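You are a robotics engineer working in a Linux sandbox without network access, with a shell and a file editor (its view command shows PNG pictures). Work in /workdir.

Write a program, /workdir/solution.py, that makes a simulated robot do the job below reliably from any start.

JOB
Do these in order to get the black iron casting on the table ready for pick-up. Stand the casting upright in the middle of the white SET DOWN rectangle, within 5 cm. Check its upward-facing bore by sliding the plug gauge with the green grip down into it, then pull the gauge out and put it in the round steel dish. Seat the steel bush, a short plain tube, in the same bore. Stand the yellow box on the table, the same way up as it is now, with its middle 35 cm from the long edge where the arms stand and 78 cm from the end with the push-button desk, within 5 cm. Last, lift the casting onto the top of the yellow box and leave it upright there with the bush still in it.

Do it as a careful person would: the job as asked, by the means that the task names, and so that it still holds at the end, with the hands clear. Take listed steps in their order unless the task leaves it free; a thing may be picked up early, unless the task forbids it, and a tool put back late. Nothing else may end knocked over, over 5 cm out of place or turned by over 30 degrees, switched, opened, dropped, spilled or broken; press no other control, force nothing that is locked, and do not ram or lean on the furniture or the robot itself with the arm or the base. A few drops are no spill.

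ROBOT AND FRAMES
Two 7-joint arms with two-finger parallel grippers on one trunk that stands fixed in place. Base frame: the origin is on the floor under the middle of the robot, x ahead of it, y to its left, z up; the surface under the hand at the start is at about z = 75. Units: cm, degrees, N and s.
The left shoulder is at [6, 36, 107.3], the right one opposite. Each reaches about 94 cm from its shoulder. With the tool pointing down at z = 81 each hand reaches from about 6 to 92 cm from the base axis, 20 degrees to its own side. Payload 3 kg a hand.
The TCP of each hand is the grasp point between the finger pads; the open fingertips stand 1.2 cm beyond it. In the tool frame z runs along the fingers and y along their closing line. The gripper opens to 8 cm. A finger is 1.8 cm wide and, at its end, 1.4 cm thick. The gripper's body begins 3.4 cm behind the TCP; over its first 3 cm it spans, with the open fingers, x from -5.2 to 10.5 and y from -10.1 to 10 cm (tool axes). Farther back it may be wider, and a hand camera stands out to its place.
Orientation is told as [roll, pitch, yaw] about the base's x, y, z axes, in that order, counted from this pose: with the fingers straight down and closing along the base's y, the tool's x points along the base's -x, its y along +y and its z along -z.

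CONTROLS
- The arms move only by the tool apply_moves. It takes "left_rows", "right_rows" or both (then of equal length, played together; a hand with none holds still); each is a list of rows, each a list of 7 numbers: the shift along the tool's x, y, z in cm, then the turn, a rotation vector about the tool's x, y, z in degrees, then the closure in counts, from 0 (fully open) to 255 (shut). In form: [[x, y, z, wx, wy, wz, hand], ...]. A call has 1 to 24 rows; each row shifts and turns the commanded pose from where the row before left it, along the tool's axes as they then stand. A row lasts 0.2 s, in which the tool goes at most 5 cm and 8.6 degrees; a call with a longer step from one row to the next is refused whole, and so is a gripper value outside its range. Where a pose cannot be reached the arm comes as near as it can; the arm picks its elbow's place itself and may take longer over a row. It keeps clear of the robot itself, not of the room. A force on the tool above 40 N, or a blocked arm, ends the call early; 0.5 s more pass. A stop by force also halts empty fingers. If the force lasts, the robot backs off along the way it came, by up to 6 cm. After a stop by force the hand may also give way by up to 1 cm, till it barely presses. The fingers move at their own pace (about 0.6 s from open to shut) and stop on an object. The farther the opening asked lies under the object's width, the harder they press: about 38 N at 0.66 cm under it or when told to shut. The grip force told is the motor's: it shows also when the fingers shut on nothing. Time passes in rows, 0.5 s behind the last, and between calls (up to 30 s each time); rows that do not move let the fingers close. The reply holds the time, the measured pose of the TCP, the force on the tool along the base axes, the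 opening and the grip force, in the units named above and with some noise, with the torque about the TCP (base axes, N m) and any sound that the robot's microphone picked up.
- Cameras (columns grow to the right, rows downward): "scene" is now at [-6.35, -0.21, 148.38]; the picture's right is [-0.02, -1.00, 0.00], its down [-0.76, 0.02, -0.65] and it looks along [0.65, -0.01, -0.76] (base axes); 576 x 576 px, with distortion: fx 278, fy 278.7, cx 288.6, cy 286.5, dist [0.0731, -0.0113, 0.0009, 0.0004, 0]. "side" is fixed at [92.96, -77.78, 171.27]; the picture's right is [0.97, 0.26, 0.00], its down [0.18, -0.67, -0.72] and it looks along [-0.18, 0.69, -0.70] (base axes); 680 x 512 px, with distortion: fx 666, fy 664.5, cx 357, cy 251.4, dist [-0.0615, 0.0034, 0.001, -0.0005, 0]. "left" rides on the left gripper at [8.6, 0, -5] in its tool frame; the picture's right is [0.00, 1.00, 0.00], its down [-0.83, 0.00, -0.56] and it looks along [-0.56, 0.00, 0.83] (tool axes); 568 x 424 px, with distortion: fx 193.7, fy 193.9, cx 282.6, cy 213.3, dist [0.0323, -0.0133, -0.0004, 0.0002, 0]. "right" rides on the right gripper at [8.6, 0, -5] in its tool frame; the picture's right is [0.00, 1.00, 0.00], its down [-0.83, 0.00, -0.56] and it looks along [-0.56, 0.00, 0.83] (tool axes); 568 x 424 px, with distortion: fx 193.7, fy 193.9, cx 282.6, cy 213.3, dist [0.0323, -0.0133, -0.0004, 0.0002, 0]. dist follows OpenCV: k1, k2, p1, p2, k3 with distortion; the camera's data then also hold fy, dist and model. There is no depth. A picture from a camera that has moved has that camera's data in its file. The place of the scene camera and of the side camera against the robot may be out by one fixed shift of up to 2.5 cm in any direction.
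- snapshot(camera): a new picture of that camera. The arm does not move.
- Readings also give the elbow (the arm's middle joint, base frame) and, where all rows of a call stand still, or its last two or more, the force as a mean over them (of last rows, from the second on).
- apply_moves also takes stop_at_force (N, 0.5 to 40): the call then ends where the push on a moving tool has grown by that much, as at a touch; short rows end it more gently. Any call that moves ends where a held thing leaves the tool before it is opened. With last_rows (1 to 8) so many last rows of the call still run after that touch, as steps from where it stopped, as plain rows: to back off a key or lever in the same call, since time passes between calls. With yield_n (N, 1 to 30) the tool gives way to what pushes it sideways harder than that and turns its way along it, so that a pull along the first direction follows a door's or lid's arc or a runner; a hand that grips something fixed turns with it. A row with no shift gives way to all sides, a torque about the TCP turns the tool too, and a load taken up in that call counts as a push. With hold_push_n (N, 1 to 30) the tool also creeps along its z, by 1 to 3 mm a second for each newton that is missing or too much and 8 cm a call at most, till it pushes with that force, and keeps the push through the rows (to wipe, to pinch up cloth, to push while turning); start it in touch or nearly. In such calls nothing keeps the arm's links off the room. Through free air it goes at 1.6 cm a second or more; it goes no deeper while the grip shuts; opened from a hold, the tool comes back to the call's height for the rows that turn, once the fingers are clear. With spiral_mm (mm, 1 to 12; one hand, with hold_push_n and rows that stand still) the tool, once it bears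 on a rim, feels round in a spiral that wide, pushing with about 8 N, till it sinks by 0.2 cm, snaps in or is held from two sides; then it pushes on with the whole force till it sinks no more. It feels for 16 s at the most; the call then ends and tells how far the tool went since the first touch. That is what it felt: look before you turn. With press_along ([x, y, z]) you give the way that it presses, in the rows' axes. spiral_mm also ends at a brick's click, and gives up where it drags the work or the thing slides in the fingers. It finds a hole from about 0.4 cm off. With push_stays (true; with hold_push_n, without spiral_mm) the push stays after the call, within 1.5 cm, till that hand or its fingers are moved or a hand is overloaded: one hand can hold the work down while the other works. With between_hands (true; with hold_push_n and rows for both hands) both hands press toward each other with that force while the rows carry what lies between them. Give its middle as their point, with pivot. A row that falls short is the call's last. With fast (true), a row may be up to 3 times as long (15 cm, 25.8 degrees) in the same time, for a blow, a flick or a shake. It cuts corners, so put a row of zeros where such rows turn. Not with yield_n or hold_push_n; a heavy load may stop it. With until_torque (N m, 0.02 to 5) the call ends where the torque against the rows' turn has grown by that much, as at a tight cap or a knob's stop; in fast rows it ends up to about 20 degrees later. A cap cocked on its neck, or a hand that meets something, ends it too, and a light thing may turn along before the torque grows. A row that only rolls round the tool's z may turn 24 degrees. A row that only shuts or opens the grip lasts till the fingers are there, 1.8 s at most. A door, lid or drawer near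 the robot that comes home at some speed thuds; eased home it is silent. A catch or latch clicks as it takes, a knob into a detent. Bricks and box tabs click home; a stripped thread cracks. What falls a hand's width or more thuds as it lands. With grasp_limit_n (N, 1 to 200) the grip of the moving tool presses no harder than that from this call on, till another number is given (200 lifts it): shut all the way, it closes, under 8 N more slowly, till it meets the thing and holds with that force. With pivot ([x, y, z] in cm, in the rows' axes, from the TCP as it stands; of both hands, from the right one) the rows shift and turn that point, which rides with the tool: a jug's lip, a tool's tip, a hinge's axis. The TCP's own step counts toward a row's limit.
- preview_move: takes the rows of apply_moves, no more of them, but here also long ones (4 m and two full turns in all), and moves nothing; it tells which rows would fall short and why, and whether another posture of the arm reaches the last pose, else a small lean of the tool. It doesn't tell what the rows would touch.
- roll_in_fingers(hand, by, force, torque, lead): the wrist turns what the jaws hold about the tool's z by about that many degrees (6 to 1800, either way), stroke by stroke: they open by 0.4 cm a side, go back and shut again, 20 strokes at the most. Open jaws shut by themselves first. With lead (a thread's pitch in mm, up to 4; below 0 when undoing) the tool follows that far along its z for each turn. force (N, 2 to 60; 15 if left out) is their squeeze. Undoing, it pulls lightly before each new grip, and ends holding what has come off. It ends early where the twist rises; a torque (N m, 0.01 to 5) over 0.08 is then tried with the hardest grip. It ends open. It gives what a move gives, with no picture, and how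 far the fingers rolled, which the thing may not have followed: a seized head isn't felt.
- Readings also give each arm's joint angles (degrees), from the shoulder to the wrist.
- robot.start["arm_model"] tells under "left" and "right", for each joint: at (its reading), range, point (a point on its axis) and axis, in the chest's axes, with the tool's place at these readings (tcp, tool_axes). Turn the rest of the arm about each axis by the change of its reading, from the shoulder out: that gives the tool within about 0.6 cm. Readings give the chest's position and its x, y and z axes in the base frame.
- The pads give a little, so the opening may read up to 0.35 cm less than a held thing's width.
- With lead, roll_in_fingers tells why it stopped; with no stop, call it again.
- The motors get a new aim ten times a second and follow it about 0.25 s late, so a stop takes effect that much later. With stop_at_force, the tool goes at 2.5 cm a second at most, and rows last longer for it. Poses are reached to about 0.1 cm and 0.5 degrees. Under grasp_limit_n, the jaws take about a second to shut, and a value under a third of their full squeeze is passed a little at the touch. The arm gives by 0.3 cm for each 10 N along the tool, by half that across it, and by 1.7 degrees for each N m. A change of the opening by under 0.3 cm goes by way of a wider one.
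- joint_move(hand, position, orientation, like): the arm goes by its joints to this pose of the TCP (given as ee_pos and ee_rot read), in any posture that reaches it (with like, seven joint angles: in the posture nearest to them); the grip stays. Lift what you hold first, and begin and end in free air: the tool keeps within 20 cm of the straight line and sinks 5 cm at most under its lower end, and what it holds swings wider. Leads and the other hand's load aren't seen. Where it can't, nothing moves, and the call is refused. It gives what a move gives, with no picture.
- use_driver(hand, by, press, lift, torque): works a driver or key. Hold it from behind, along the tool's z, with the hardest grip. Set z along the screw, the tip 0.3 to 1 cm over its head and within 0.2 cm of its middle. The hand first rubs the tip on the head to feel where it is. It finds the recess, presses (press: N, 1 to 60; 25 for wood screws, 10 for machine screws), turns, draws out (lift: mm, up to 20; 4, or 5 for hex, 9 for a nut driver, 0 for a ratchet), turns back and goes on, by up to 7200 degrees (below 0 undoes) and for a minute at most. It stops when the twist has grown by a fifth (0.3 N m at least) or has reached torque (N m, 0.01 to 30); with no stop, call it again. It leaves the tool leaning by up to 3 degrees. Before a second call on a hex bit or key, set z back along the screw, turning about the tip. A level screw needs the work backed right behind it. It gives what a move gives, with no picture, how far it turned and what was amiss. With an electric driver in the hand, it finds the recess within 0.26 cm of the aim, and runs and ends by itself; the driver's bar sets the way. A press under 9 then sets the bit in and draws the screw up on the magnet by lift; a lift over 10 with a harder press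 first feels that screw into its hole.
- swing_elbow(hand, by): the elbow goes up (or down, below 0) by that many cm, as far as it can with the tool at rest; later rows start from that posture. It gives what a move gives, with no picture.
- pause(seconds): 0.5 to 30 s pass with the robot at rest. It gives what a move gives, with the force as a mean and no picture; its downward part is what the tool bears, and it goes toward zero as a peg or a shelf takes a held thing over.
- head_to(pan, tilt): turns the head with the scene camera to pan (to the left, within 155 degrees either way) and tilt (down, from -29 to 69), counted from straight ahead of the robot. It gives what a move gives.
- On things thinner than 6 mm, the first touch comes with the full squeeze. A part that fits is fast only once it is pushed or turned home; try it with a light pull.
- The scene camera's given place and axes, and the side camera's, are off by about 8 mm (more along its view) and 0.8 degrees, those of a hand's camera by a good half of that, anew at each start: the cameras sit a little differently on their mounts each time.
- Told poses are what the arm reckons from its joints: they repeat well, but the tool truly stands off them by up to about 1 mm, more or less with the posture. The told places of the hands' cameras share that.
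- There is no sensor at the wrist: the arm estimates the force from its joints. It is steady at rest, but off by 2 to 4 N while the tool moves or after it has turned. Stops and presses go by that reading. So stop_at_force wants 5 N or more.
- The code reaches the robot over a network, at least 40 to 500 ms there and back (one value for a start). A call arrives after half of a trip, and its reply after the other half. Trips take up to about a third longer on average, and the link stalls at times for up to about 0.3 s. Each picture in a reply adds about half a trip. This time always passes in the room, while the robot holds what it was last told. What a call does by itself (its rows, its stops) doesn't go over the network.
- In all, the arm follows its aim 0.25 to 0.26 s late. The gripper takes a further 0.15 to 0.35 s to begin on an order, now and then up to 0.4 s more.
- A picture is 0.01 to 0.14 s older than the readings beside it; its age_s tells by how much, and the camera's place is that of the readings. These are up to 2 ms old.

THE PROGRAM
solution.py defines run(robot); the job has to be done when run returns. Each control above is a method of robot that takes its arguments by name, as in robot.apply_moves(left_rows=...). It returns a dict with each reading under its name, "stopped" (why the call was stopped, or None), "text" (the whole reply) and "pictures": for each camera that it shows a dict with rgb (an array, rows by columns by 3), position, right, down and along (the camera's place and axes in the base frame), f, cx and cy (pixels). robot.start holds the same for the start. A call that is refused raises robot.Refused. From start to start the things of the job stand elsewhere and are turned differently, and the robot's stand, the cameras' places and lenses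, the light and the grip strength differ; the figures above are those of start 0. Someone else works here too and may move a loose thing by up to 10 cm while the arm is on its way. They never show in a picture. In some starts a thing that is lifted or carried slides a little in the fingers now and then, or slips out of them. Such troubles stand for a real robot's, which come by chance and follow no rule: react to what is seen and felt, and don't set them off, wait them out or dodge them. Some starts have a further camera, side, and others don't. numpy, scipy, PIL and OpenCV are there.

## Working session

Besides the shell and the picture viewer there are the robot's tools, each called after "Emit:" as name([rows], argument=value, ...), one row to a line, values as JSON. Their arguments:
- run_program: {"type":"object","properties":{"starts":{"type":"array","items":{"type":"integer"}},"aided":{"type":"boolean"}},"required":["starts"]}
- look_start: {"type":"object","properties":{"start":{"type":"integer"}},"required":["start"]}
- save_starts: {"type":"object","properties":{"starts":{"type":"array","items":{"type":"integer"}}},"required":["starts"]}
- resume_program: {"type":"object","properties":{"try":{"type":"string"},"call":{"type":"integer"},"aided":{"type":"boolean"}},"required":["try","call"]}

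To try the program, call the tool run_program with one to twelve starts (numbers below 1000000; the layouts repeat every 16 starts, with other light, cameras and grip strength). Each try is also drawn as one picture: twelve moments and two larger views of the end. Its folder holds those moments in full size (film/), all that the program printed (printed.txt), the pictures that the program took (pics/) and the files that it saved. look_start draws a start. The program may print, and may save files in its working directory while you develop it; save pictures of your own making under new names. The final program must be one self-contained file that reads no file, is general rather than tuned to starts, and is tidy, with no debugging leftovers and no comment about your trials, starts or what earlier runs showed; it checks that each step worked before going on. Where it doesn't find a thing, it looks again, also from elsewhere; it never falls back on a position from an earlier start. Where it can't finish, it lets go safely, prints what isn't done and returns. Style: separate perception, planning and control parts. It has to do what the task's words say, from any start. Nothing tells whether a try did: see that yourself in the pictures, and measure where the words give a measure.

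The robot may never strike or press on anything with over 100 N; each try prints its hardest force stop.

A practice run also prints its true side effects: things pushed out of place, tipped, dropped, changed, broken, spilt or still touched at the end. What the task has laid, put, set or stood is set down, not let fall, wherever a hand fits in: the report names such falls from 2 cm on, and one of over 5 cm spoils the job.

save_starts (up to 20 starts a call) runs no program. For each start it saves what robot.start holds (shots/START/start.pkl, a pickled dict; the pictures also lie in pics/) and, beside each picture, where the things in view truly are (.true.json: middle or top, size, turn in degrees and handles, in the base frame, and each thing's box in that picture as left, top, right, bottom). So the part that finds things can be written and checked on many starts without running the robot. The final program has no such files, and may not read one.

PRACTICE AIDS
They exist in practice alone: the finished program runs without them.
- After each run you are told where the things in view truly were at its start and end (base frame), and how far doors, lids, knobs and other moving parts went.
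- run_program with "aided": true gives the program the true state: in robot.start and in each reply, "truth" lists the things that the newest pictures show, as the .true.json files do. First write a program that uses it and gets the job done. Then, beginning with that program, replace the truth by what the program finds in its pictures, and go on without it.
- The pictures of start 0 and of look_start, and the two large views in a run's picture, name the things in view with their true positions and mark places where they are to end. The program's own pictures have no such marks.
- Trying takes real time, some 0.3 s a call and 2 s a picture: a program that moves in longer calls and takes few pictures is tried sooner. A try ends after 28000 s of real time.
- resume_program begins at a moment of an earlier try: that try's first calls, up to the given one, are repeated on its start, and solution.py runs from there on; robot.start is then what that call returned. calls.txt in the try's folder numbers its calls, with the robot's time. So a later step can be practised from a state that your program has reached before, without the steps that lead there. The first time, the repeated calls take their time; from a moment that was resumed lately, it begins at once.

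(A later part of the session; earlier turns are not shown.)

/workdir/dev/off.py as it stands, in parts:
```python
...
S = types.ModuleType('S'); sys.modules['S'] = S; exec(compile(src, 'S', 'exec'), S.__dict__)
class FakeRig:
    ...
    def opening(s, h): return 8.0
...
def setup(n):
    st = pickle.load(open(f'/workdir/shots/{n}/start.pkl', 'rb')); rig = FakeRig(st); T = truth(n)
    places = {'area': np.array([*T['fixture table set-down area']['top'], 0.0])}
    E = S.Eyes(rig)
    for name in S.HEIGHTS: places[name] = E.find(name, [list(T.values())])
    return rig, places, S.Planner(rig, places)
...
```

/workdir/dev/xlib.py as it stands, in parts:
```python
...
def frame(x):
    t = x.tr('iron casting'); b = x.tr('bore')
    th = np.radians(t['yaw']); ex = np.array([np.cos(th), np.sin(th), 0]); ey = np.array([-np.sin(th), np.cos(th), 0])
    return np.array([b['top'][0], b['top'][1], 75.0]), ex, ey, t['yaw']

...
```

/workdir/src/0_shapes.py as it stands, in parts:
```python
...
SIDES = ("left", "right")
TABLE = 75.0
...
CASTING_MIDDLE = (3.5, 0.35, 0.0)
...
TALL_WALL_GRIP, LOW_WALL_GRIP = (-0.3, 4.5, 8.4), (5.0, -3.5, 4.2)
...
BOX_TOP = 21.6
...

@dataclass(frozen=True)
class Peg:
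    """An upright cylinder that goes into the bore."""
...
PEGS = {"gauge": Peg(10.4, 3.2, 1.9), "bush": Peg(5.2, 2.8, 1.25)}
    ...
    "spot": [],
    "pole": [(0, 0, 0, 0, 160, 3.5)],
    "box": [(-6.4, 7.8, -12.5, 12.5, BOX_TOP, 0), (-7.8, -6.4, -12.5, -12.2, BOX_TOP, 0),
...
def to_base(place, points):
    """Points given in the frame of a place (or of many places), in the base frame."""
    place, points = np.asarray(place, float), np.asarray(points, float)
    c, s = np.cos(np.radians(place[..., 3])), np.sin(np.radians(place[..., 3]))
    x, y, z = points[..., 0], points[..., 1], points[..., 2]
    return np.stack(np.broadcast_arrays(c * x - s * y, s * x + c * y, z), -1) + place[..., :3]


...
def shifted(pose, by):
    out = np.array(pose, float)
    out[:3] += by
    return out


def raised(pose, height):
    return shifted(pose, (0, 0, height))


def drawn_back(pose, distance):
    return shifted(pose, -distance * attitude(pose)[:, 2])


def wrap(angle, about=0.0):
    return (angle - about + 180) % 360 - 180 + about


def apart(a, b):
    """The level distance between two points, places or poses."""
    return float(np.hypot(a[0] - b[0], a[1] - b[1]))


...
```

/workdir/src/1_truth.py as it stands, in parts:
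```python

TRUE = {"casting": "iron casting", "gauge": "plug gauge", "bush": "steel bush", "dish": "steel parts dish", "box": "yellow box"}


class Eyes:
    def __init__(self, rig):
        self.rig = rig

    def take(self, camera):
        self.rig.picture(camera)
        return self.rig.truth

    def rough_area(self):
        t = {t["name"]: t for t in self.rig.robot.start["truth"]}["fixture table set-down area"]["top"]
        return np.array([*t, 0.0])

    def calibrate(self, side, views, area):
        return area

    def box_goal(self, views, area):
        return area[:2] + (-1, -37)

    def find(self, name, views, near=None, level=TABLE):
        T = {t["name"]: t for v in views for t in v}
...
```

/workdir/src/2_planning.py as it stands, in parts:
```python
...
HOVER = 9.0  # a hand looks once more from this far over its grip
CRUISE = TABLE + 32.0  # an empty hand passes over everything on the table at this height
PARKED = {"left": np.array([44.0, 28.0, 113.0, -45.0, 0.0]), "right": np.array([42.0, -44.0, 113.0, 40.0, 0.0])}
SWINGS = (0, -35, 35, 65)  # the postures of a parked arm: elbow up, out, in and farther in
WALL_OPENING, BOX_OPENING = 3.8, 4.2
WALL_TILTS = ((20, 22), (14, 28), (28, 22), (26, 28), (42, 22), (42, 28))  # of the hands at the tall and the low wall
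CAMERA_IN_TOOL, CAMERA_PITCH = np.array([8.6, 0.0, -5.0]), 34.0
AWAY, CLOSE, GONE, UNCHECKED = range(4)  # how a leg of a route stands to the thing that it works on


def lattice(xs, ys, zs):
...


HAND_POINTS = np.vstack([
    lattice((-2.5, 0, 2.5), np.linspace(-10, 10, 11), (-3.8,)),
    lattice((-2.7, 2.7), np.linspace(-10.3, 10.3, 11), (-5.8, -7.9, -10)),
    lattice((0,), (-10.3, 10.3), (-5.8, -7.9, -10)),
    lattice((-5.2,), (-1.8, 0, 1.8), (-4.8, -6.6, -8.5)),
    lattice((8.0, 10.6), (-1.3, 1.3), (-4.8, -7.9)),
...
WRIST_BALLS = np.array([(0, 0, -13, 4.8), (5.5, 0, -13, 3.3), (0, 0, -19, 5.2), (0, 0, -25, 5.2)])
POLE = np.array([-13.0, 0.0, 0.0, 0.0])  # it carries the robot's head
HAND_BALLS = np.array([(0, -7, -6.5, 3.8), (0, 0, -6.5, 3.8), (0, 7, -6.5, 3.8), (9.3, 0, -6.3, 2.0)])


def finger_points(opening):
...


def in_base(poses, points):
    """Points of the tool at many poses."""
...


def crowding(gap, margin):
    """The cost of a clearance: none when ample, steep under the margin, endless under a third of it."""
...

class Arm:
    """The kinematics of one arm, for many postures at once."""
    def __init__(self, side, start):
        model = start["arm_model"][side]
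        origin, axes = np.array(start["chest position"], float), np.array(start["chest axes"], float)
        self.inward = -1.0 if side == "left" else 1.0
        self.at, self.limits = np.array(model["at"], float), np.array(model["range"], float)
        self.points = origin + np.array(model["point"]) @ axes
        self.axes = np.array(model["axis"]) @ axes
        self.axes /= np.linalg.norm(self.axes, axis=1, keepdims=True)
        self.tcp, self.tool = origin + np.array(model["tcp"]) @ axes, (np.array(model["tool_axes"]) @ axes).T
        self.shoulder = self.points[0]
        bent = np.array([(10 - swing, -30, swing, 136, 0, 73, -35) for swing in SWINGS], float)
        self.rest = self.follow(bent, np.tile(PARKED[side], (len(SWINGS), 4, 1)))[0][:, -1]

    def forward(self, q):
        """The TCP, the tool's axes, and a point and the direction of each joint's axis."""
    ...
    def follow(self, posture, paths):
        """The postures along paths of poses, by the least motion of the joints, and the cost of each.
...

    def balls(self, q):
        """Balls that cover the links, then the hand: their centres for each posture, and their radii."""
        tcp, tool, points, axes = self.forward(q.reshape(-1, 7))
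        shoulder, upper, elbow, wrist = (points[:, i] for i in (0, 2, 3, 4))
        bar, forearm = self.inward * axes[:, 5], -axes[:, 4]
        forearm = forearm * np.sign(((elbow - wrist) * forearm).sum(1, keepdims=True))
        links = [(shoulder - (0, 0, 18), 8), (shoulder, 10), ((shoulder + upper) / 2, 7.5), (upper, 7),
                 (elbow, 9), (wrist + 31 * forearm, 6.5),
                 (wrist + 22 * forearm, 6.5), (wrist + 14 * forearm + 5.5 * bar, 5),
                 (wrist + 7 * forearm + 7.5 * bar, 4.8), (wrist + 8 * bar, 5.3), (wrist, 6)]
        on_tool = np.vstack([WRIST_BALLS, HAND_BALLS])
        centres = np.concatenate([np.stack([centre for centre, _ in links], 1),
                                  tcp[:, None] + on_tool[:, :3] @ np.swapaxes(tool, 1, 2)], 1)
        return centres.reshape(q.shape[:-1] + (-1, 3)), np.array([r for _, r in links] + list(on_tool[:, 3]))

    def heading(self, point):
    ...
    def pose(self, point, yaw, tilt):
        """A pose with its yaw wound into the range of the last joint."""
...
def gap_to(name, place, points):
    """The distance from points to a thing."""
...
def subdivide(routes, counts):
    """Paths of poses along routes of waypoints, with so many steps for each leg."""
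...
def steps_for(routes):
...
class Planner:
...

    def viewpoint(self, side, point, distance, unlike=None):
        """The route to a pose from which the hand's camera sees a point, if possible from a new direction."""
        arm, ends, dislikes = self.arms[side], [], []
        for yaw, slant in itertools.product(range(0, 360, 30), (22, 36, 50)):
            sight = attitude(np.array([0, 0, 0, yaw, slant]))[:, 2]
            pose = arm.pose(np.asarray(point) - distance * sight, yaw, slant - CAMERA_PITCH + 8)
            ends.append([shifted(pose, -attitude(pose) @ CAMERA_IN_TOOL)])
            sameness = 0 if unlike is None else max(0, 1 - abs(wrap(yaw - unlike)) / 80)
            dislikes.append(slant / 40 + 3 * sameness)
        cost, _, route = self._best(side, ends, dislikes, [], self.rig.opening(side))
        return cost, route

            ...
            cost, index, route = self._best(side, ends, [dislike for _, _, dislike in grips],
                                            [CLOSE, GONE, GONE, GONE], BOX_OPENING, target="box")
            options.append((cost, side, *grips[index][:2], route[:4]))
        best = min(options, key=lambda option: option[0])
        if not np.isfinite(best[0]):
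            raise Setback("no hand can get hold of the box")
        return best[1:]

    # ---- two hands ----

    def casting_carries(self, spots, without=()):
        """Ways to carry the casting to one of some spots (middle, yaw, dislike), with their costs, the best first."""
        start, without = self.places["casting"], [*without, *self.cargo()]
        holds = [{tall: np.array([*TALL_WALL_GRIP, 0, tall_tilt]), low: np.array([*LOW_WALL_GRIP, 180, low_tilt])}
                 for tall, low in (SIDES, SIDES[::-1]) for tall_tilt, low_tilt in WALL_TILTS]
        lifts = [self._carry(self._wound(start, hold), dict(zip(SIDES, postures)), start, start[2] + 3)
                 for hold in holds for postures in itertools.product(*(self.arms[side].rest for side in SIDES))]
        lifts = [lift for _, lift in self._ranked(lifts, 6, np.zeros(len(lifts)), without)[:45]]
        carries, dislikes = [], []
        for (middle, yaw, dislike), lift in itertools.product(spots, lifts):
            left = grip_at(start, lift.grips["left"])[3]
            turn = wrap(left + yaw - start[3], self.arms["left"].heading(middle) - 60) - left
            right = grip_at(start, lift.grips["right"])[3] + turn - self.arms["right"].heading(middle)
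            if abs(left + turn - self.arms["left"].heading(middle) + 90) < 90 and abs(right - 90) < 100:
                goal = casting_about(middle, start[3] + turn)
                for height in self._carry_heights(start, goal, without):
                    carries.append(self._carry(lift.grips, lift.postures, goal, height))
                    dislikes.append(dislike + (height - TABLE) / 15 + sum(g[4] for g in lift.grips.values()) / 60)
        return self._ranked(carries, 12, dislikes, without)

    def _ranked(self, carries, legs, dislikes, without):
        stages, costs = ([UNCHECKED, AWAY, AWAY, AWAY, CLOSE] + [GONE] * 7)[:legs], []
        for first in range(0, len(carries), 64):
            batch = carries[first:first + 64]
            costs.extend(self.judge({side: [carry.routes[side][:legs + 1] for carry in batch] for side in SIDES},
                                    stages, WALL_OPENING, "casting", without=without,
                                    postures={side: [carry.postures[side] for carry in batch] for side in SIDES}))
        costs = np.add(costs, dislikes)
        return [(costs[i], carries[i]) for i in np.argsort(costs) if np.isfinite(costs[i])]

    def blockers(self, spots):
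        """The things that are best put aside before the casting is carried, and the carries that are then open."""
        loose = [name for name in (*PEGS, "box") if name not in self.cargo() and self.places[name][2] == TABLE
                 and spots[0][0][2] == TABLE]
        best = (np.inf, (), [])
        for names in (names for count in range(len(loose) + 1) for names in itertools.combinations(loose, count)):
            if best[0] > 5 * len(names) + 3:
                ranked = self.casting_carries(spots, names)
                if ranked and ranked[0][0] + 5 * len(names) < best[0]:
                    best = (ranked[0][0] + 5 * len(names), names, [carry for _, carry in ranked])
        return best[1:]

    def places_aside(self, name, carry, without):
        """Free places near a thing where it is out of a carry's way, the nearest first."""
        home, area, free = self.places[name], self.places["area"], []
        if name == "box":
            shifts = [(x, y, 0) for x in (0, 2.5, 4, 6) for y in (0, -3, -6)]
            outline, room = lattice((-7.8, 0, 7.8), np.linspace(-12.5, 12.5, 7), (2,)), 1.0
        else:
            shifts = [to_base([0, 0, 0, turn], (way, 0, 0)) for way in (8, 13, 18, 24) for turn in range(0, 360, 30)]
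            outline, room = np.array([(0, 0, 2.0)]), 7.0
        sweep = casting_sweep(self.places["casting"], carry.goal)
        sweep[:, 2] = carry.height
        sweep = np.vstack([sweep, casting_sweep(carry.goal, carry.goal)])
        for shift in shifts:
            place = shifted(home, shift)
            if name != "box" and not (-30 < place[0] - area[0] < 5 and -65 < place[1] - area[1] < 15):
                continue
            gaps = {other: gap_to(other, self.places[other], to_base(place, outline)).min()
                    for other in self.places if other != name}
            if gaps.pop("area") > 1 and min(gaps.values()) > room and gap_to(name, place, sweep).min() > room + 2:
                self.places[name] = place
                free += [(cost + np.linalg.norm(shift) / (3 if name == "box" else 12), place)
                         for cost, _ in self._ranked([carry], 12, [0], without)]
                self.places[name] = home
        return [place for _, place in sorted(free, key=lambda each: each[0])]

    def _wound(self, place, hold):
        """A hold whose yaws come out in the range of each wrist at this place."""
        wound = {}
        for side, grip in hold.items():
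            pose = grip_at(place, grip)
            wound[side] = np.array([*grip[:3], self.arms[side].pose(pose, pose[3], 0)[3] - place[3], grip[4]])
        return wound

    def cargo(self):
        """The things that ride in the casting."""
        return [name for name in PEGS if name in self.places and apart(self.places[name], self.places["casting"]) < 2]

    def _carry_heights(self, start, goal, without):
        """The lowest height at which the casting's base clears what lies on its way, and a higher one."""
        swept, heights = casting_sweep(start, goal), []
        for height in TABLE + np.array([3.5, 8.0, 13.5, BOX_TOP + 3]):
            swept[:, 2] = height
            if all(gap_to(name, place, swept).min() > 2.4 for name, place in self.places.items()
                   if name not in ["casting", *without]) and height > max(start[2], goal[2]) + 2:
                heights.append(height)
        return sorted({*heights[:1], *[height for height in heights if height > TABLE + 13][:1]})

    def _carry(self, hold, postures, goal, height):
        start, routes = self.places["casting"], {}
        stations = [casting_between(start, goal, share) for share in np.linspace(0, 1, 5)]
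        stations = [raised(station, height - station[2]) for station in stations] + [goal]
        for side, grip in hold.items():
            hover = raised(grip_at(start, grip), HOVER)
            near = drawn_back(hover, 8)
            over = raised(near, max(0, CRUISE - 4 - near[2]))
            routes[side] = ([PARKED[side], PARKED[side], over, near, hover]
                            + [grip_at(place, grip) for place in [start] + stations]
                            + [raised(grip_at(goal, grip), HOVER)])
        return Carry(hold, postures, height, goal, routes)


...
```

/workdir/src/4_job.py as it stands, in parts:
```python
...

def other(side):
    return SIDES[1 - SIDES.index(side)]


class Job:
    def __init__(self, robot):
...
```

```bash
cd /workdir; cp -r src src_old1; python - <<'EOF'
import re
p='src/2_planning.py'; s=open(p).read()
head = s[:s.index('@dataclass\nclass Carry')]
head = head.replace('''SWINGS = (0, -35, 35, 65)  # the postures of a parked arm: elbow up, out, in and farther in
WALL_OPENING, BOX_OPENING = 3.8, 4.2
WALL_TILTS = ((20, 22), (14, 28), (28, 22), (26, 28), (42, 22), (42, 28))  # of the hands at the tall and the low wall
''','''WALL_OPENING, BOX_OPENING = 3.8, 4.2
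WALL_GRIPS = {"tall": [np.array([*TALL_WALL_GRIP, 0, tilt]) for tilt in (14, 20, 28, 42)],
              "low": [np.array([*LOW_WALL_GRIP, 180, tilt]) for tilt in (22, 28)]}
LEAST_SPREAD = 42  # the angle that two hands on the casting need between them
ASIDE_COST = 6.0  # what it is worth not to have to put a thing aside
''')
head = head.replace('''        bent = np.array([(10 - swing, -30, swing, 136, 0, 73, -35) for swing in SWINGS], float)
        self.rest = self.follow(bent, np.tile(PARKED[side], (len(SWINGS), 4, 1)))[0][:, -1]
''','''        self.rest = self.follow(np.array([10.0, -30, 0, 136, 0, 73, -35]), np.tile(PARKED[side], (1, 4, 1)))[0][0, -1]
''')
head = head.replace('''    def balls(self, q):''','''    def postures_at(self, pose):
        """Distinct postures in which the arm reaches a pose."""
        seeds = np.random.default_rng(0).uniform(*(0.7 * self.limits.T), (90, 7))
        seeds[:, 3], seeds[:, 5] = 110, 60
        postures, costs = (each[:, -1] for each in self.follow(seeds, np.tile(pose, (len(seeds), 9, 1))))
        found = []
        for index in np.argsort(costs)[:np.isfinite(costs).sum()]:
            if all(np.abs(postures[index] - posture).max() > 16 for posture in found):
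                found.append(postures[index])
        return found

    def balls(self, q):''')
head = head.replace('''        return centres.reshape(q.shape[:-1] + (-1, 3)), np.array([r for _, r in links] + list(on_tool[:, 3]))''',
'''        radii = np.array([radius for _, radius in links] + list(on_tool[:, 3]), np.float32)
        return centres.reshape(q.shape[:-1] + (-1, 3)).astype(np.float32), radii''')
head = head.replace('''POLE = np.array([-13.0, 0.0, 0.0, 0.0])  # it carries the robot's head
HAND_BALLS = np.array([(0, -7, -6.5, 3.8), (0, 0, -6.5, 3.8), (0, 7, -6.5, 3.8), (9.3, 0, -6.3, 2.0)])
''','''HAND_BALLS = np.array([(0, -7, -6.5, 3.8), (0, 0, -6.5, 3.8), (0, 7, -6.5, 3.8), (9.3, 0, -6.3, 2.0)])
POLE = np.array([-13.0, 0.0, 0.0, 0.0])  # it carries the robot's head
''')
tail = '''def meeting(one, two):
    """The cost of how near two arms come, for each pairing of their alternatives. Each is given by its balls."""
    (centres, radii), (others, other_radii) = one, two
    least = np.full((len(centres), len(others)), np.inf, np.float32)
    for step in range(max(centres.shape[1], others.shape[1])):
        a, b = (each[:, min(step, each.shape[1] - 1)].reshape(-1, 3) for each in (centres, others))
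        squares = (a * a).sum(1)[:, None] + (b * b).sum(1) - 2 * a @ b.T
        distance = np.sqrt(np.abs(squares)).reshape(len(centres), len(radii), len(others), -1)
        least = np.minimum(least, ((distance - radii[:, None, None]).min(1) - other_radii).min(2))
    return np.where(least > -2.0, 2 * np.clip(1 - least / 3, 0, None) ** 2, np.inf)


class Motions:
    """Alternative motions of one arm. Each follows one of some routes, from a posture of its own."""

    def __init__(self, arm, routes, counts, stages, opening, postures, which=None):
        paths, stage = subdivide(np.array(routes, float), counts), np.repeat(stages, counts)
        self.which = np.arange(len(paths)) if which is None else np.asarray(which)
        joints, strain = arm.follow(postures, paths[self.which])
        checked = stage != UNCHECKED
        self.stage, self.end = stage[checked], joints[:, -1]
        self.hand = in_base(paths[:, checked], np.vstack([HAND_POINTS, finger_points(opening)]))
        self.balls = arm.balls(joints[:, checked])
        self.cost = strain[:, checked].max(1) + np.linalg.norm(np.diff(joints, axis=1), axis=-1).sum(1) / 600
        self.cost += self.links_near("pole", POLE)

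    def links_near(self, name, place, live=slice(None)):
        centres, radii = self.balls
        gap = gap_to(name, place, centres[:, live, :-len(HAND_BALLS)]) - radii[:-len(HAND_BALLS)]
        return crowding(gap.min((1, 2), initial=np.inf), 2.0)

    def near(self, name, place, target=False, pinched=True):
        """The cost of how near each motion comes to a thing. Close to a pinched target the fingers may touch it."""
        live = self.stage <= (CLOSE if target else GONE)
        close = (self.stage[live] == CLOSE) & target
        gap = gap_to(name, place, self.hand[:, live])
        if pinched:
            gap[:, close, len(HAND_POINTS):] = np.inf
        hand = crowding(gap.min(2, initial=np.inf), np.where(close, 0.15, 1.2)).max(1, initial=0)
        return hand[self.which] + self.links_near(name, place, live)


@dataclass
class Carry:
    """How two hands take the casting, how high they carry it and where they put it."""
    cost: float
    grips: dict  # for each hand, its pose in the casting's frame
    postures: dict  # for each arm, the posture at its first waypoint
    height: float
    goal: np.ndarray
    blockers: list  # the things that have to be put aside first


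def grip_at(place, grip):
    """A pose given in a thing's frame, in the base frame."""
    return np.array([*to_base(place, grip[:3]), place[3] + grip[3], grip[4]])


def casting_between(start, goal, share):
    """The casting's place on a straight way along which it turns about its middle."""
    middle = to_base(start, CASTING_MIDDLE) * (1 - share) + to_base(goal, CASTING_MIDDLE) * share
    return casting_about(middle, start[3] * (1 - share) + goal[3] * share)


def casting_about(middle, yaw):
    return np.array([*to_base([*middle, yaw], np.negative(CASTING_MIDDLE)), yaw])


def casting_sweep(start, goal, height):
    """Points of the casting's base on its way, and where it comes down."""
    base = lattice(np.linspace(-4, 11, 7), np.linspace(-4.7, 5.4, 5), (0,))
    way = np.vstack([to_base(casting_between(start, goal, share), base) for share in np.linspace(0, 1, 16)])
    way[:, 2] = height
    return way, to_base(goal, base)


CARRY_STAGES = [AWAY, AWAY, CLOSE] + [GONE] * 7
CARRY_COUNTS = [2, 2, 3, 3, 3, 3, 3, 3, 3, 2]


def carry_route(grip, start, goal, height):
    """A hand's waypoints: two that lead in, its hover, its grip, five in the air, the goal and the way out."""
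    stations = [casting_between(start, goal, share) for share in np.linspace(0, 1, 5)]
    stations = [start] + [raised(station, height - station[2]) for station in stations] + [goal]
    hover = raised(grip_at(start, grip), HOVER)
    near = drawn_back(hover, 6)
    return ([raised(near, max(0, CRUISE - 2 - near[2])), near, hover] + [grip_at(place, grip) for place in stations]
            + [raised(grip_at(goal, grip), HOVER)])


def box_shifts(place, goal):
    """The box first comes forward, clear of the small parts beside it, and then goes along the table."""
    dx, dy = goal[0] - place[0], goal[1] - place[1]
    return [(dx, min(dy, 0), 0), (dx, dy, 0)]


def other(side):
    return SIDES[1 - SIDES.index(side)]


class Planner:
    """Chooses grips and routes that the arms reach and that keep clear of everything known."""

    def __init__(self, rig, places):
        self.rig, self.places = rig, places
        self.arms = {side: Arm(side, rig.readings) for side in SIDES}

    # ---- one hand ----

    def _standing(self, side, posture=None):
        posture = self.rig.joints(side) if posture is None else posture
        return self.arms[side].balls(posture[None, None])

    def _judged(self, side, routes, stages, opening, target=None, pinched=True, without=()):
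        """The motions of one arm along routes, with all their costs. stages tells how each leg stands to the target."""
        motions = Motions(self.arms[side], routes, steps_for(np.array(routes)), stages, opening, self.rig.joints(side))
        motions.cost += meeting(motions.balls, self._standing(other(side)))[:, 0]
        for name, place in self.places.items():
            if name not in without and np.isfinite(motions.cost).any():
                motions.cost += motions.near(name, place, name == target, pinched)
        return motions

    def transit(self, side, goal, height):
        """Waypoints from where the hand is to a pose, at no less than a height on the way across."""
        here = self.rig.pose(side)
        return [here, raised(here, max(0, height - here[2])), raised(goal, max(0, height - goal[2])), goal]

    def _best(self, side, ends, dislikes, stages, opening, floor=0.0, **how):
        """The cheapest of some endings, each a list of poses, with the way there: cost, index and route."""
        routes = [self.transit(side, end[0], max(height, floor)) + list(end[1:])
                  for end in ends for height in (0, CRUISE)]
        cost = self._judged(side, routes, [UNCHECKED, AWAY, AWAY] + list(stages), opening, **how).cost
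        far = np.array([apart(route[0], route[3]) > 12 for route in routes])
        cost += np.repeat(dislikes, 2) + np.tile([1, -1], len(ends)) * np.where(far, 0.4, -0.05)
        best = int(np.argmin(cost))
        return cost[best], best // 2, routes[best]

    def way_to(self, side, pose):
        """The route to a pose in free air, or None."""
        cost, _, route = self._best(side, [[pose]], [0], [], self.rig.opening(side))
        return route if np.isfinite(cost) else None

    def swings(self, side, starts, ends):
        """Moves by the joints from postures to postures: their costs in the room, and their balls."""
        arm, (starts, ends) = self.arms[side], np.broadcast_arrays(np.atleast_2d(starts), np.atleast_2d(ends))
        joints = starts[:, None] + (ends - starts)[:, None] * np.linspace(0, 1, 13)[:, None]
        tcp = arm.forward(joints.reshape(-1, 7))[0].reshape(len(joints), -1, 3)
        line = tcp[:, :1] + (tcp[:, -1:] - tcp[:, :1]) * np.linspace(0, 1, 13)[:, None]
        stray = np.linalg.norm(tcp[:, :, None] - line[:, None], axis=-1).min(2).max(1)
        sag = tcp[:, [0, -1], 2].min(1) - tcp[..., 2].min(1)
        cost = np.where((stray < 18) & (sag < 4.5), np.linalg.norm(ends - starts, axis=1) / 200, np.inf)
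        centres, radii = arm.balls(joints)
        for name, place in [*self.places.items(), ("pole", POLE)]:
            cost += crowding(np.minimum((gap_to(name, place, centres) - radii).min((1, 2)),
                                        gap_to(name, place, tcp).min(1) - 3), 2.0)
        return cost, (centres, radii)

    def way_to_rest(self, side):
        """The route to a pose from which the arm swings freely into its rest, with its cost."""
        here = self.rig.pose(side)
        ends = [np.array([*(here[:2] + share * (PARKED[side][:2] - here[:2])), max(here[2], CRUISE), here[3], tilt])
                for share in (0, 0.2, 0.5, 0.8) for tilt in (here[4], 0)] + [PARKED[side]]
        routes = [self.transit(side, end, height) for end in ends for height in (0, min(here[2] + 6, CRUISE), CRUISE)]
        motions = self._judged(side, routes, [UNCHECKED, AWAY, AWAY], self.rig.opening(side))
        cost, balls = self.swings(side, motions.end, self.arms[side].rest)
        cost += motions.cost + meeting(balls, self._standing(other(side)))[:, 0] + np.tile([0.4, 0.2, 0], len(ends))
        return cost.min(), routes[int(np.argmin(cost))]

'''
old = s[s.index('    def viewpoint'):s.index('    # ---- two hands ----')]
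tail += old + '''    # ---- two hands ----

    def cargo(self):
        """The things that ride in the casting."""
        return [name for name in PEGS if name in self.places and apart(self.places[name], self.places["casting"]) < 2]

    def casting_carries(self, spots, movable=()):
        """Ways to carry the casting to one of some spots (middle, yaw, dislike), the best first."""
        start, carries = self.places["casting"], []
        for walls in (("tall", "low"), ("low", "tall")):
            grips = {side: WALL_GRIPS[wall] for side, wall in zip(SIDES, walls)}
            holds = {side: self._holds(side, grips[side], movable) for side in SIDES}
            if not all(holds.values()):
                continue
            for middle, yaw, dislike in spots:
                if abs(wrap(yaw + grips["left"][0][3] - self.arms["left"].heading(middle) + 90)) < 90:
                    goal = casting_about(middle, wrap(yaw, start[3]))
                    heights = [height for height in TABLE + np.array([3.5, 13.5, BOX_TOP + 3])
                               if height > max(start[2], goal[2]) + 2]
                    for height in heights[:2]:
                        carries += self._pairings(grips, holds, goal, height, dislike + (height - TABLE) / 15, movable)
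        return sorted(carries, key=lambda carry: carry.cost)

    def _holds(self, side, grips, movable):
        """The ways in which one arm gets from its rest to a wall and lifts it: index of the grip, posture and cost."""
        arm, start = self.arms[side], self.places["casting"]
        routes = [carry_route(grip, start, start, start[2] + 3)[:5] for grip in grips]
        holds = [(index, posture) for index, route in enumerate(routes) for posture in arm.postures_at(route[0])]
        if not holds:
            return []
        which, postures = map(np.array, zip(*holds))
        lifts = Motions(arm, routes, CARRY_COUNTS[:4], CARRY_STAGES[:4], WALL_OPENING, postures, which)
        lead = self.swings(side, arm.rest, postures)[0] + np.array(grips)[which, 4] / 60
        cost = lead + lifts.cost + sum(lifts.near(name, place, name == "casting") for name, place in self.places.items()
                                       if name not in [*movable, *self.cargo()])
        return [(*holds[i], lead[i]) for i in np.flatnonzero(np.isfinite(cost))]

    def _pairings(self, grips, holds, goal, height, dislike, movable):
        """The best carries to one goal at one height."""
        start, motions, own, tilts = self.places["casting"], {}, {}, {}
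        for side in SIDES:
            which, postures, lead = map(np.array, zip(*holds[side]))
            routes = [carry_route(grip, start, goal, height) for grip in grips[side]]
            motions[side] = Motions(self.arms[side], routes, CARRY_COUNTS, CARRY_STAGES, WALL_OPENING, postures, which)
            own[side], tilts[side] = lead + motions[side].cost, np.array(grips[side])[which, 4]
        cost = np.where(np.add.outer(*tilts.values()) >= LEAST_SPREAD, dislike + np.add.outer(*own.values()), np.inf)
        if not np.isfinite(cost).any():
            return []
        cost += meeting(*(motions[side].balls for side in SIDES))
        hindrances = {name: self._hindrance(name, place, motions, goal, height)
                      for name, place in self.places.items() if name not in self.cargo()}
        for name, hindrance in hindrances.items():
            cost += np.minimum(hindrance, ASIDE_COST) if name in movable else hindrance
        best = [np.unravel_index(index, cost.shape) for index in np.argsort(cost, axis=None)[:4]]
        return [Carry(cost[pair], {side: grips[side][holds[side][i][0]] for side, i in zip(SIDES, pair)},
                      {side: holds[side][i][1] for side, i in zip(SIDES, pair)}, height, goal,
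                      [name for name in movable if hindrances[name][pair] > ASIDE_COST])
                for pair in best if np.isfinite(cost[pair])]

    def _hindrance(self, name, place, motions, goal, height):
        """How much a thing is in the way of each pairing of the two arms' motions, and of the casting."""
        cost = np.add.outer(*(motions[side].near(name, place, name == "casting") for side in SIDES))
        if name == "casting":
            return cost
        way, landing = casting_sweep(self.places["casting"], goal, height)
        clear = gap_to(name, place, way).min() > 2.4 and gap_to(name, place, raised_points(landing, 3)).min() > 1.5
        return cost + (0 if clear else np.inf)

    def entry_order(self, carry):
        """The order in which the arms best swing from their rests to the start of a carry."""
        def cost(first, second):
            balls = {side: self.swings(side, self.rig.joints(side), carry.postures[side])[1] for side in SIDES}
            return (meeting(balls[first], self._standing(second))
                    + meeting(balls[second], self._standing(first, carry.postures[first]))).item()
        order = min((SIDES, SIDES[::-1]), key=lambda order: cost(*order))
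        return order if np.isfinite(cost(*order)) else None

    def places_aside(self, name, carry):
        """Free places near a thing where it is out of a carry's way, the best first."""
        home, area, free = self.places[name], self.places["area"], []
        if name == "box":
            shifts = [(x, y, 0) for x in (0, 2.5, 4, 6) for y in (0, -3, -6)]
            outline, room = lattice((-7.8, 0, 7.8), np.linspace(-12.5, 12.5, 7), (2,)), 1.0
        else:
            shifts = [to_base([0, 0, 0, turn], (way, 0, 0)) for way in (8, 13, 18, 24) for turn in range(0, 360, 30)]
            outline, room = np.array([(0, 0, 2.0)]), 7.0
        motions = {side: Motions(self.arms[side], [carry_route(grip, self.places["casting"], carry.goal, carry.height)],
                                 CARRY_COUNTS, CARRY_STAGES, WALL_OPENING, carry.postures[side])
                   for side, grip in carry.grips.items()}
        for shift in shifts:
            place = shifted(home, shift)
            if name != "box" and not (-30 < place[0] - area[0] < 5 and -65 < place[1] - area[1] < 15):
                continue
            gaps = {thing: gap_to(thing, self.places[thing], to_base(place, outline)).min()
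                    for thing in self.places if thing != name}
            cost = self._hindrance(name, place, motions, carry.goal, carry.height).item()
            if gaps.pop("area") > 1 and min(gaps.values()) > room and cost < ASIDE_COST / 2:
                free.append((cost + np.linalg.norm(shift) / (3 if name == "box" else 12), place))
        return [place for _, place in sorted(free, key=lambda each: each[0])]
'''
tail = tail.replace('raised_points(landing, 3)', 'landing + (0, 0, 2)')
open(p,'w').write(head+tail)
p='src/0_shapes.py'; s=open(p).read(); s=s.replace('"pole": [(0, 0, 0, 0, 160, 3.5)]','"pole": [(0, 0, 0, 0, 160, 4.5)]'); open(p,'w').write(s)
p='src/4_job.py'; s=open(p).read(); s=s.replace('''def other(side):
    return SIDES[1 - SIDES.index(side)]


''',''); open(p,'w').write(s)
EOF
cd dev; cat > o8.py <<'EOF'
from off import *
def park(rig):
    for h in S.SIDES: rig.q[h] = rig.arms[h].rest; rig.p[h] = S.PARKED[h]
def spots_for(pl):
    middle = pl.places['area'][:3]; toward = pl.arms["right"].shoulder - middle; toward = np.array([*toward[:2], 0]) / np.hypot(*toward[:2])
    return [(middle + off * toward, yaw + flip, off / 2 + abs(yaw - 90) / 100) for off in (0, 2.5) for yaw in (60, 90, 120) for flip in (0, 180)]
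def box_spots(pl):
    box = pl.places["box"]; along = S.to_base([0, 0, 0, box[3]], (0, 1, 0)); along = along * np.sign(along @ (pl.arms["left"].shoulder - box[:3])); top = S.to_base(box, S.BOX_TOP_MIDDLE)
    return [(top + off * along, box[3] + 90 + turn + flip, off / 2 + abs(turn) / 30) for off in (0, 2.5) for turn in (0, -30, 30, -60, 60, 90) for flip in (0, 180)]
def tell(pl, c):
    return f"{c.cost:.1f} { {h[0]: (float(v[0]), int(v[4]), np.round(c.postures[h]).astype(int).tolist()) for h, v in c.grips.items()} } h{c.height} yaw{c.goal[3]:.0f} {c.blockers} {pl.entry_order(c)}"
if __name__ == '__main__':
  for n in (map(int, sys.argv[1:]) if len(sys.argv) > 1 else range(16)):
    rig, places, pl = setup(n); park(rig); t = time.time()
    C = pl.casting_carries(spots_for(pl), ('gauge', 'bush', 'box'))
    print(n, places['casting'][[0, 1, 3]], len(C), f'{time.time() - t:.1f}s', C and tell(pl, C[0]))
    if not C: continue
    for b in C[0].blockers: print('      aside', b, places[b], pl.places_aside(b, C[0])[:2])
    places['casting'] = C[0].goal; places['bush'] = S.raised(C[0].goal, 1.2); places['gauge'] = S.raised(places['dish'], 1.4); places['box'][:2] = places['area'][:2] + (-1, -37); t = time.time()
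    C = pl.casting_carries(box_spots(pl)); print('      box', places['box'][[0, 1, 3]], len(C), f'{time.time() - t:.1f}s', C and tell(pl, C[0]))
EOF
python o8.py
```

```text
0 [ 41.4  -4.7 -53. ] 48 2.8s 4.8 {'l': (-0.3, 14, [12, -9, 31, 135, 11, 40, -18]), 'r': (5.0, 28, [-4, -14, 25, 136, 35, 70, -124])} h88.5 yaw-60 [] ('left', 'right')
      box [ 65. -25.  89.] 16 1.4s 7.0 {'l': (-0.3, 28, [18, 7, -6, 119, 34, 40, -72]), 'r': (5.0, 22, [-2, 43, 48, 76, -9, 70, -80])} h99.6 yaw-61 [] ('left', 'right')
1 [  54.1  -20.4 -111. ] 48 1.6s 10.6 {'l': (-0.3, 42, [19, 37, 25, 80, 31, 56, -88]), 'r': (5.0, 28, [18, -25, -12, 152, 30, 43, -82])} h78.5 yaw-90 ['box'] ('left', 'right')
      aside box [ 78.  -32.6  75.    0. ] [array([ 78. , -38.6,  75. ,   0. ]), array([ 80.5, -38.6,  75. ,   0. ])]
      box [ 65. -25.   0.] 12 1.3s 6.2 {'l': (-0.3, 28, [11, 19, -2, 98, 33, 62, -97]), 'r': (5.0, 28, [17, 23, 19, 97, 22, 47, -69])} h99.6 yaw-60 [] ('left', 'right')
2 [ 55.1 -11.4 166. ] 76 2.9s 4.6 {'l': (5.0, 22, [61, 3, -15, 124, -19, 36, 46]), 'r': (-0.3, 20, [-6, 11, 25, 107, 6, 80, -149])} h88.5 yaw90 [] ('left', 'right')
      box [ 65. -25.   2.] 8 1.3s 6.4 {'l': (5.0, 28, [-26, 25, 42, 100, 13, 56, -84]), 'r': (-0.3, 14, [35, 24, 0, 91, 14, 58, -62])} h99.6 yaw122 [] ('left', 'right')
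3 [ 50.3 -31.2  81. ] 48 1.7s 10.5 {'l': (5.0, 28, [18, 40, 39, 80, -3, 49, -51]), 'r': (-0.3, 20, [-6, -26, 3, 150, 26, 57, -99])} h88.5 yaw120 ['box'] ('left', 'right')
      aside box [ 73.  -28.4  75.    0. ] [array([ 75.5, -34.4,  75. ,   0. ]), array([ 77. , -34.4,  75. ,   0. ])]
      box [ 60. -20.   0.] 16 1.4s 5.0 {'l': (5.0, 28, [-40, -1, 50, 128, 35, 39, -75]), 'r': (-0.3, 14, [6, 37, 43, 81, -11, 68, -74])} h99.6 yaw90 [] ('left', 'right')
4 [ 33.1 -25.6  27. ] 48 1.4s 6.9 {'l': (-0.3, 20, [104, 20, -35, 99, -9, 67, 102]), 'r': (5.0, 28, [32, -12, -13, 132, -6, 87, -185])} h78.5 yaw-60 [] ('left', 'right')
      box [ 60. -20.  -1.] 16 1.4s 5.2 {'l': (-0.3, 28, [-5, -2, 12, 130, 36, 40, -78]), 'r': (5.0, 22, [16, 33, 27, 81, 8, 65, -84])} h99.6 yaw-91 [] ('left', 'right')
5 [  46.5   10.7 -100. ] 48 2.5s 9.3 {'l': (-0.3, 20, [-7, -7, 29, 131, 29, 55, -95]), 'r': (5.0, 22, [27, -8, 20, 136, 26, 35, -52])} h78.5 yaw-90 ['gauge'] ('left', 'right')
      aside gauge [  34.     2.5   75.  -103. ] [array([  34. ,   -5.5,   75. , -103. ]), array([  34. ,  -10.5,   75. , -103. ])]
      box [ 60. -15. 180.] 24 1.5s 4.7 {'l': (-0.3, 20, [-14, 10, 18, 111, 20, 60, -97]), 'r': (5.0, 28, [38, 26, 6, 92, 25, 45, -62])} h99.6 yaw-90 [] ('left', 'right')
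6 [ 42.6  -2.7 -90. ] 48 2.5s 5.0 {'l': (-0.3, 42, [27, -7, 7, 137, 60, 41, -100]), 'r': (5.0, 28, [-36, -53, 56, 149, 72, 79, -106])} h88.5 yaw-90 [] ('left', 'right')
      box [ 60. -25.   0.] 16 1.3s 5.2 {'l': (-0.3, 42, [9, 12, -4, 112, 49, 63, -111]), 'r': (5.0, 22, [18, 18, 21, 104, 15, 47, -61])} h99.6 yaw-90 [] ('left', 'right')
7 [ 47.9 -11.3 142. ] 48 2.7s 4.7 {'l': (5.0, 22, [74, -6, -28, 136, -13, 29, 18]), 'r': (-0.3, 20, [10, -8, 9, 130, 19, 70, -132])} h78.5 yaw90 [] ('left', 'right')
      box [ 55. -25.   0.] 16 1.4s 4.7 {'l': (5.0, 28, [-18, 4, 32, 121, 32, 53, -95]), 'r': (-0.3, 20, [35, 8, 4, 115, 21, 45, -64])} h99.6 yaw90 [] ('left', 'right')
8 [ 46.3 -19.1 -63. ] 48 1.8s 4.6 {'l': (-0.3, 20, [7, 18, 45, 111, -12, 37, -6]), 'r': (5.0, 28, [-11, -15, 11, 137, 29, 73, -130])} h88.5 yaw-60 [] ('left', 'right')
      box [ 65. -20.  91.] 16 1.4s 7.0 {'l': (-0.3, 20, [2, 8, 6, 116, 21, 46, -65]), 'r': (5.0, 28, [-2, 55, 60, 66, -18, 73, -75])} h99.6 yaw-59 [] ('left', 'right')
9 [ 40.4  -3.5 178. ] 72 2.6s 6.8 {'l': (-0.3, 28, [52, 19, -9, 95, 21, 89, -144]), 'r': (5.0, 22, [95, -23, -35, 144, -43, 53, 89])} h88.5 yaw300 [] ('right', 'left')
      box [ 55. -15.   0.] 24 1.4s 5.0 {'l': (-0.3, 28, [22, -12, -20, 140, 31, 40, -79]), 'r': (5.0, 28, [31, 29, 13, 86, 24, 62, -89])} h99.6 yaw270 [] ('left', 'right')
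10 [ 43.1 -20.1  29. ] 88 2.8s 11.7 {'l': (5.0, 28, [20, 44, 38, 67, 2, 81, -101]), 'r': (-0.3, 20, [-26, -63, 54, 159, 62, 61, -43])} h88.5 yaw90 ['box'] ('left', 'right')
      aside box [ 69.4 -35.1  75.   88. ] [array([ 75.4, -35.1,  75. ,  88. ]), array([ 73.4, -35.1,  75. ,  88. ])]
      box [ 60. -15.  88.] 24 1.5s 6.9 {'l': (5.0, 28, [2, 9, 0, 112, 32, 62, -104]), 'r': (-0.3, 28, [37, 23, 6, 96, 26, 44, -64])} h99.6 yaw118 [] ('left', 'right')
11 [ 49.4  -1.5 -96. ] 48 2.8s 4.0 {'l': (-0.3, 20, [-38, 20, 75, 118, -2, 47, -60]), 'r': (5.0, 22, [-12, -21, 41, 141, 43, 49, -83])} h78.5 yaw-60 [] ('left', 'right')
      box [ 60. -20.   0.] 16 1.5s 5.1 {'l': (-0.3, 28, [20, -2, -12, 130, 35, 40, -77]), 'r': (5.0, 28, [13, 33, 28, 83, 14, 65, -88])} h99.6 yaw-90 [] ('left', 'right')
12 [ 43.1 -22.8  73. ] 32 2.3s 6.2 {'l': (5.0, 22, [-1, 29, 56, 102, -7, 49, -54]), 'r': (-0.3, 28, [-9, -47, 19, 164, 47, 59, -93])} h88.5 yaw90 [] ('left', 'right')
      box [ 70. -10.   0.] 16 1.3s 8.6 {'l': (5.0, 28, [-17, 28, 18, 86, 21, 69, -99]), 'r': (-0.3, 42, [45, 42, -11, 70, 53, 52, -80])} h99.6 yaw120 [] ('left', 'right')
13 [ 33.1  -2.1 -75. ] 49 2.4s 7.3 {'l': (-0.3, 42, [47, -26, 2, 158, 65, 20, -83]), 'r': (5.0, 28, [7, -41, 26, 158, 51, 64, -103])} h88.5 yaw-90 [] ('left', 'right')
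      box [ 60. -10. -92.] 24 1.3s 6.7 {'l': (-0.3, 14, [5, 9, -5, 111, 17, 61, -99]), 'r': (5.0, 28, [22, 37, 31, 82, 2, 45, -46])} h99.6 yaw-62 [] ('left', 'right')
14 [39.9 -7.9 96. ] 48 2.2s 4.8 {'l': (5.0, 22, [-13, -17, 54, 137, 43, 45, -72]), 'r': (-0.3, 28, [3, -36, 26, 156, 51, 58, -98])} h78.5 yaw90 [] ('left', 'right')
      box [ 60. -20. -91.] 16 1.4s 6.7 {'l': (5.0, 28, [-29, 12, 38, 112, 25, 56, -95]), 'r': (-0.3, 20, [36, 20, 4, 99, 18, 50, -60])} h99.6 yaw119 [] ('left', 'right')
15 [36.  -2.9 82. ] 48 2.4s 5.3 {'l': (5.0, 28, [20, -18, 16, 144, 42, 47, -90]), 'r': (-0.3, 20, [-13, -57, 55, 153, 66, 70, -79])} h78.5 yaw60 [] ('left', 'right')
      box [ 60. -15. 179.] 24 1.4s 5.2 {'l': (5.0, 28, [-17, 22, 25, 95, 17, 77, -119]), 'r': (-0.3, 28, [49, 21, -1, 103, 12, 29, -21])} h99.6 yaw89 [] ('left', 'right')
```

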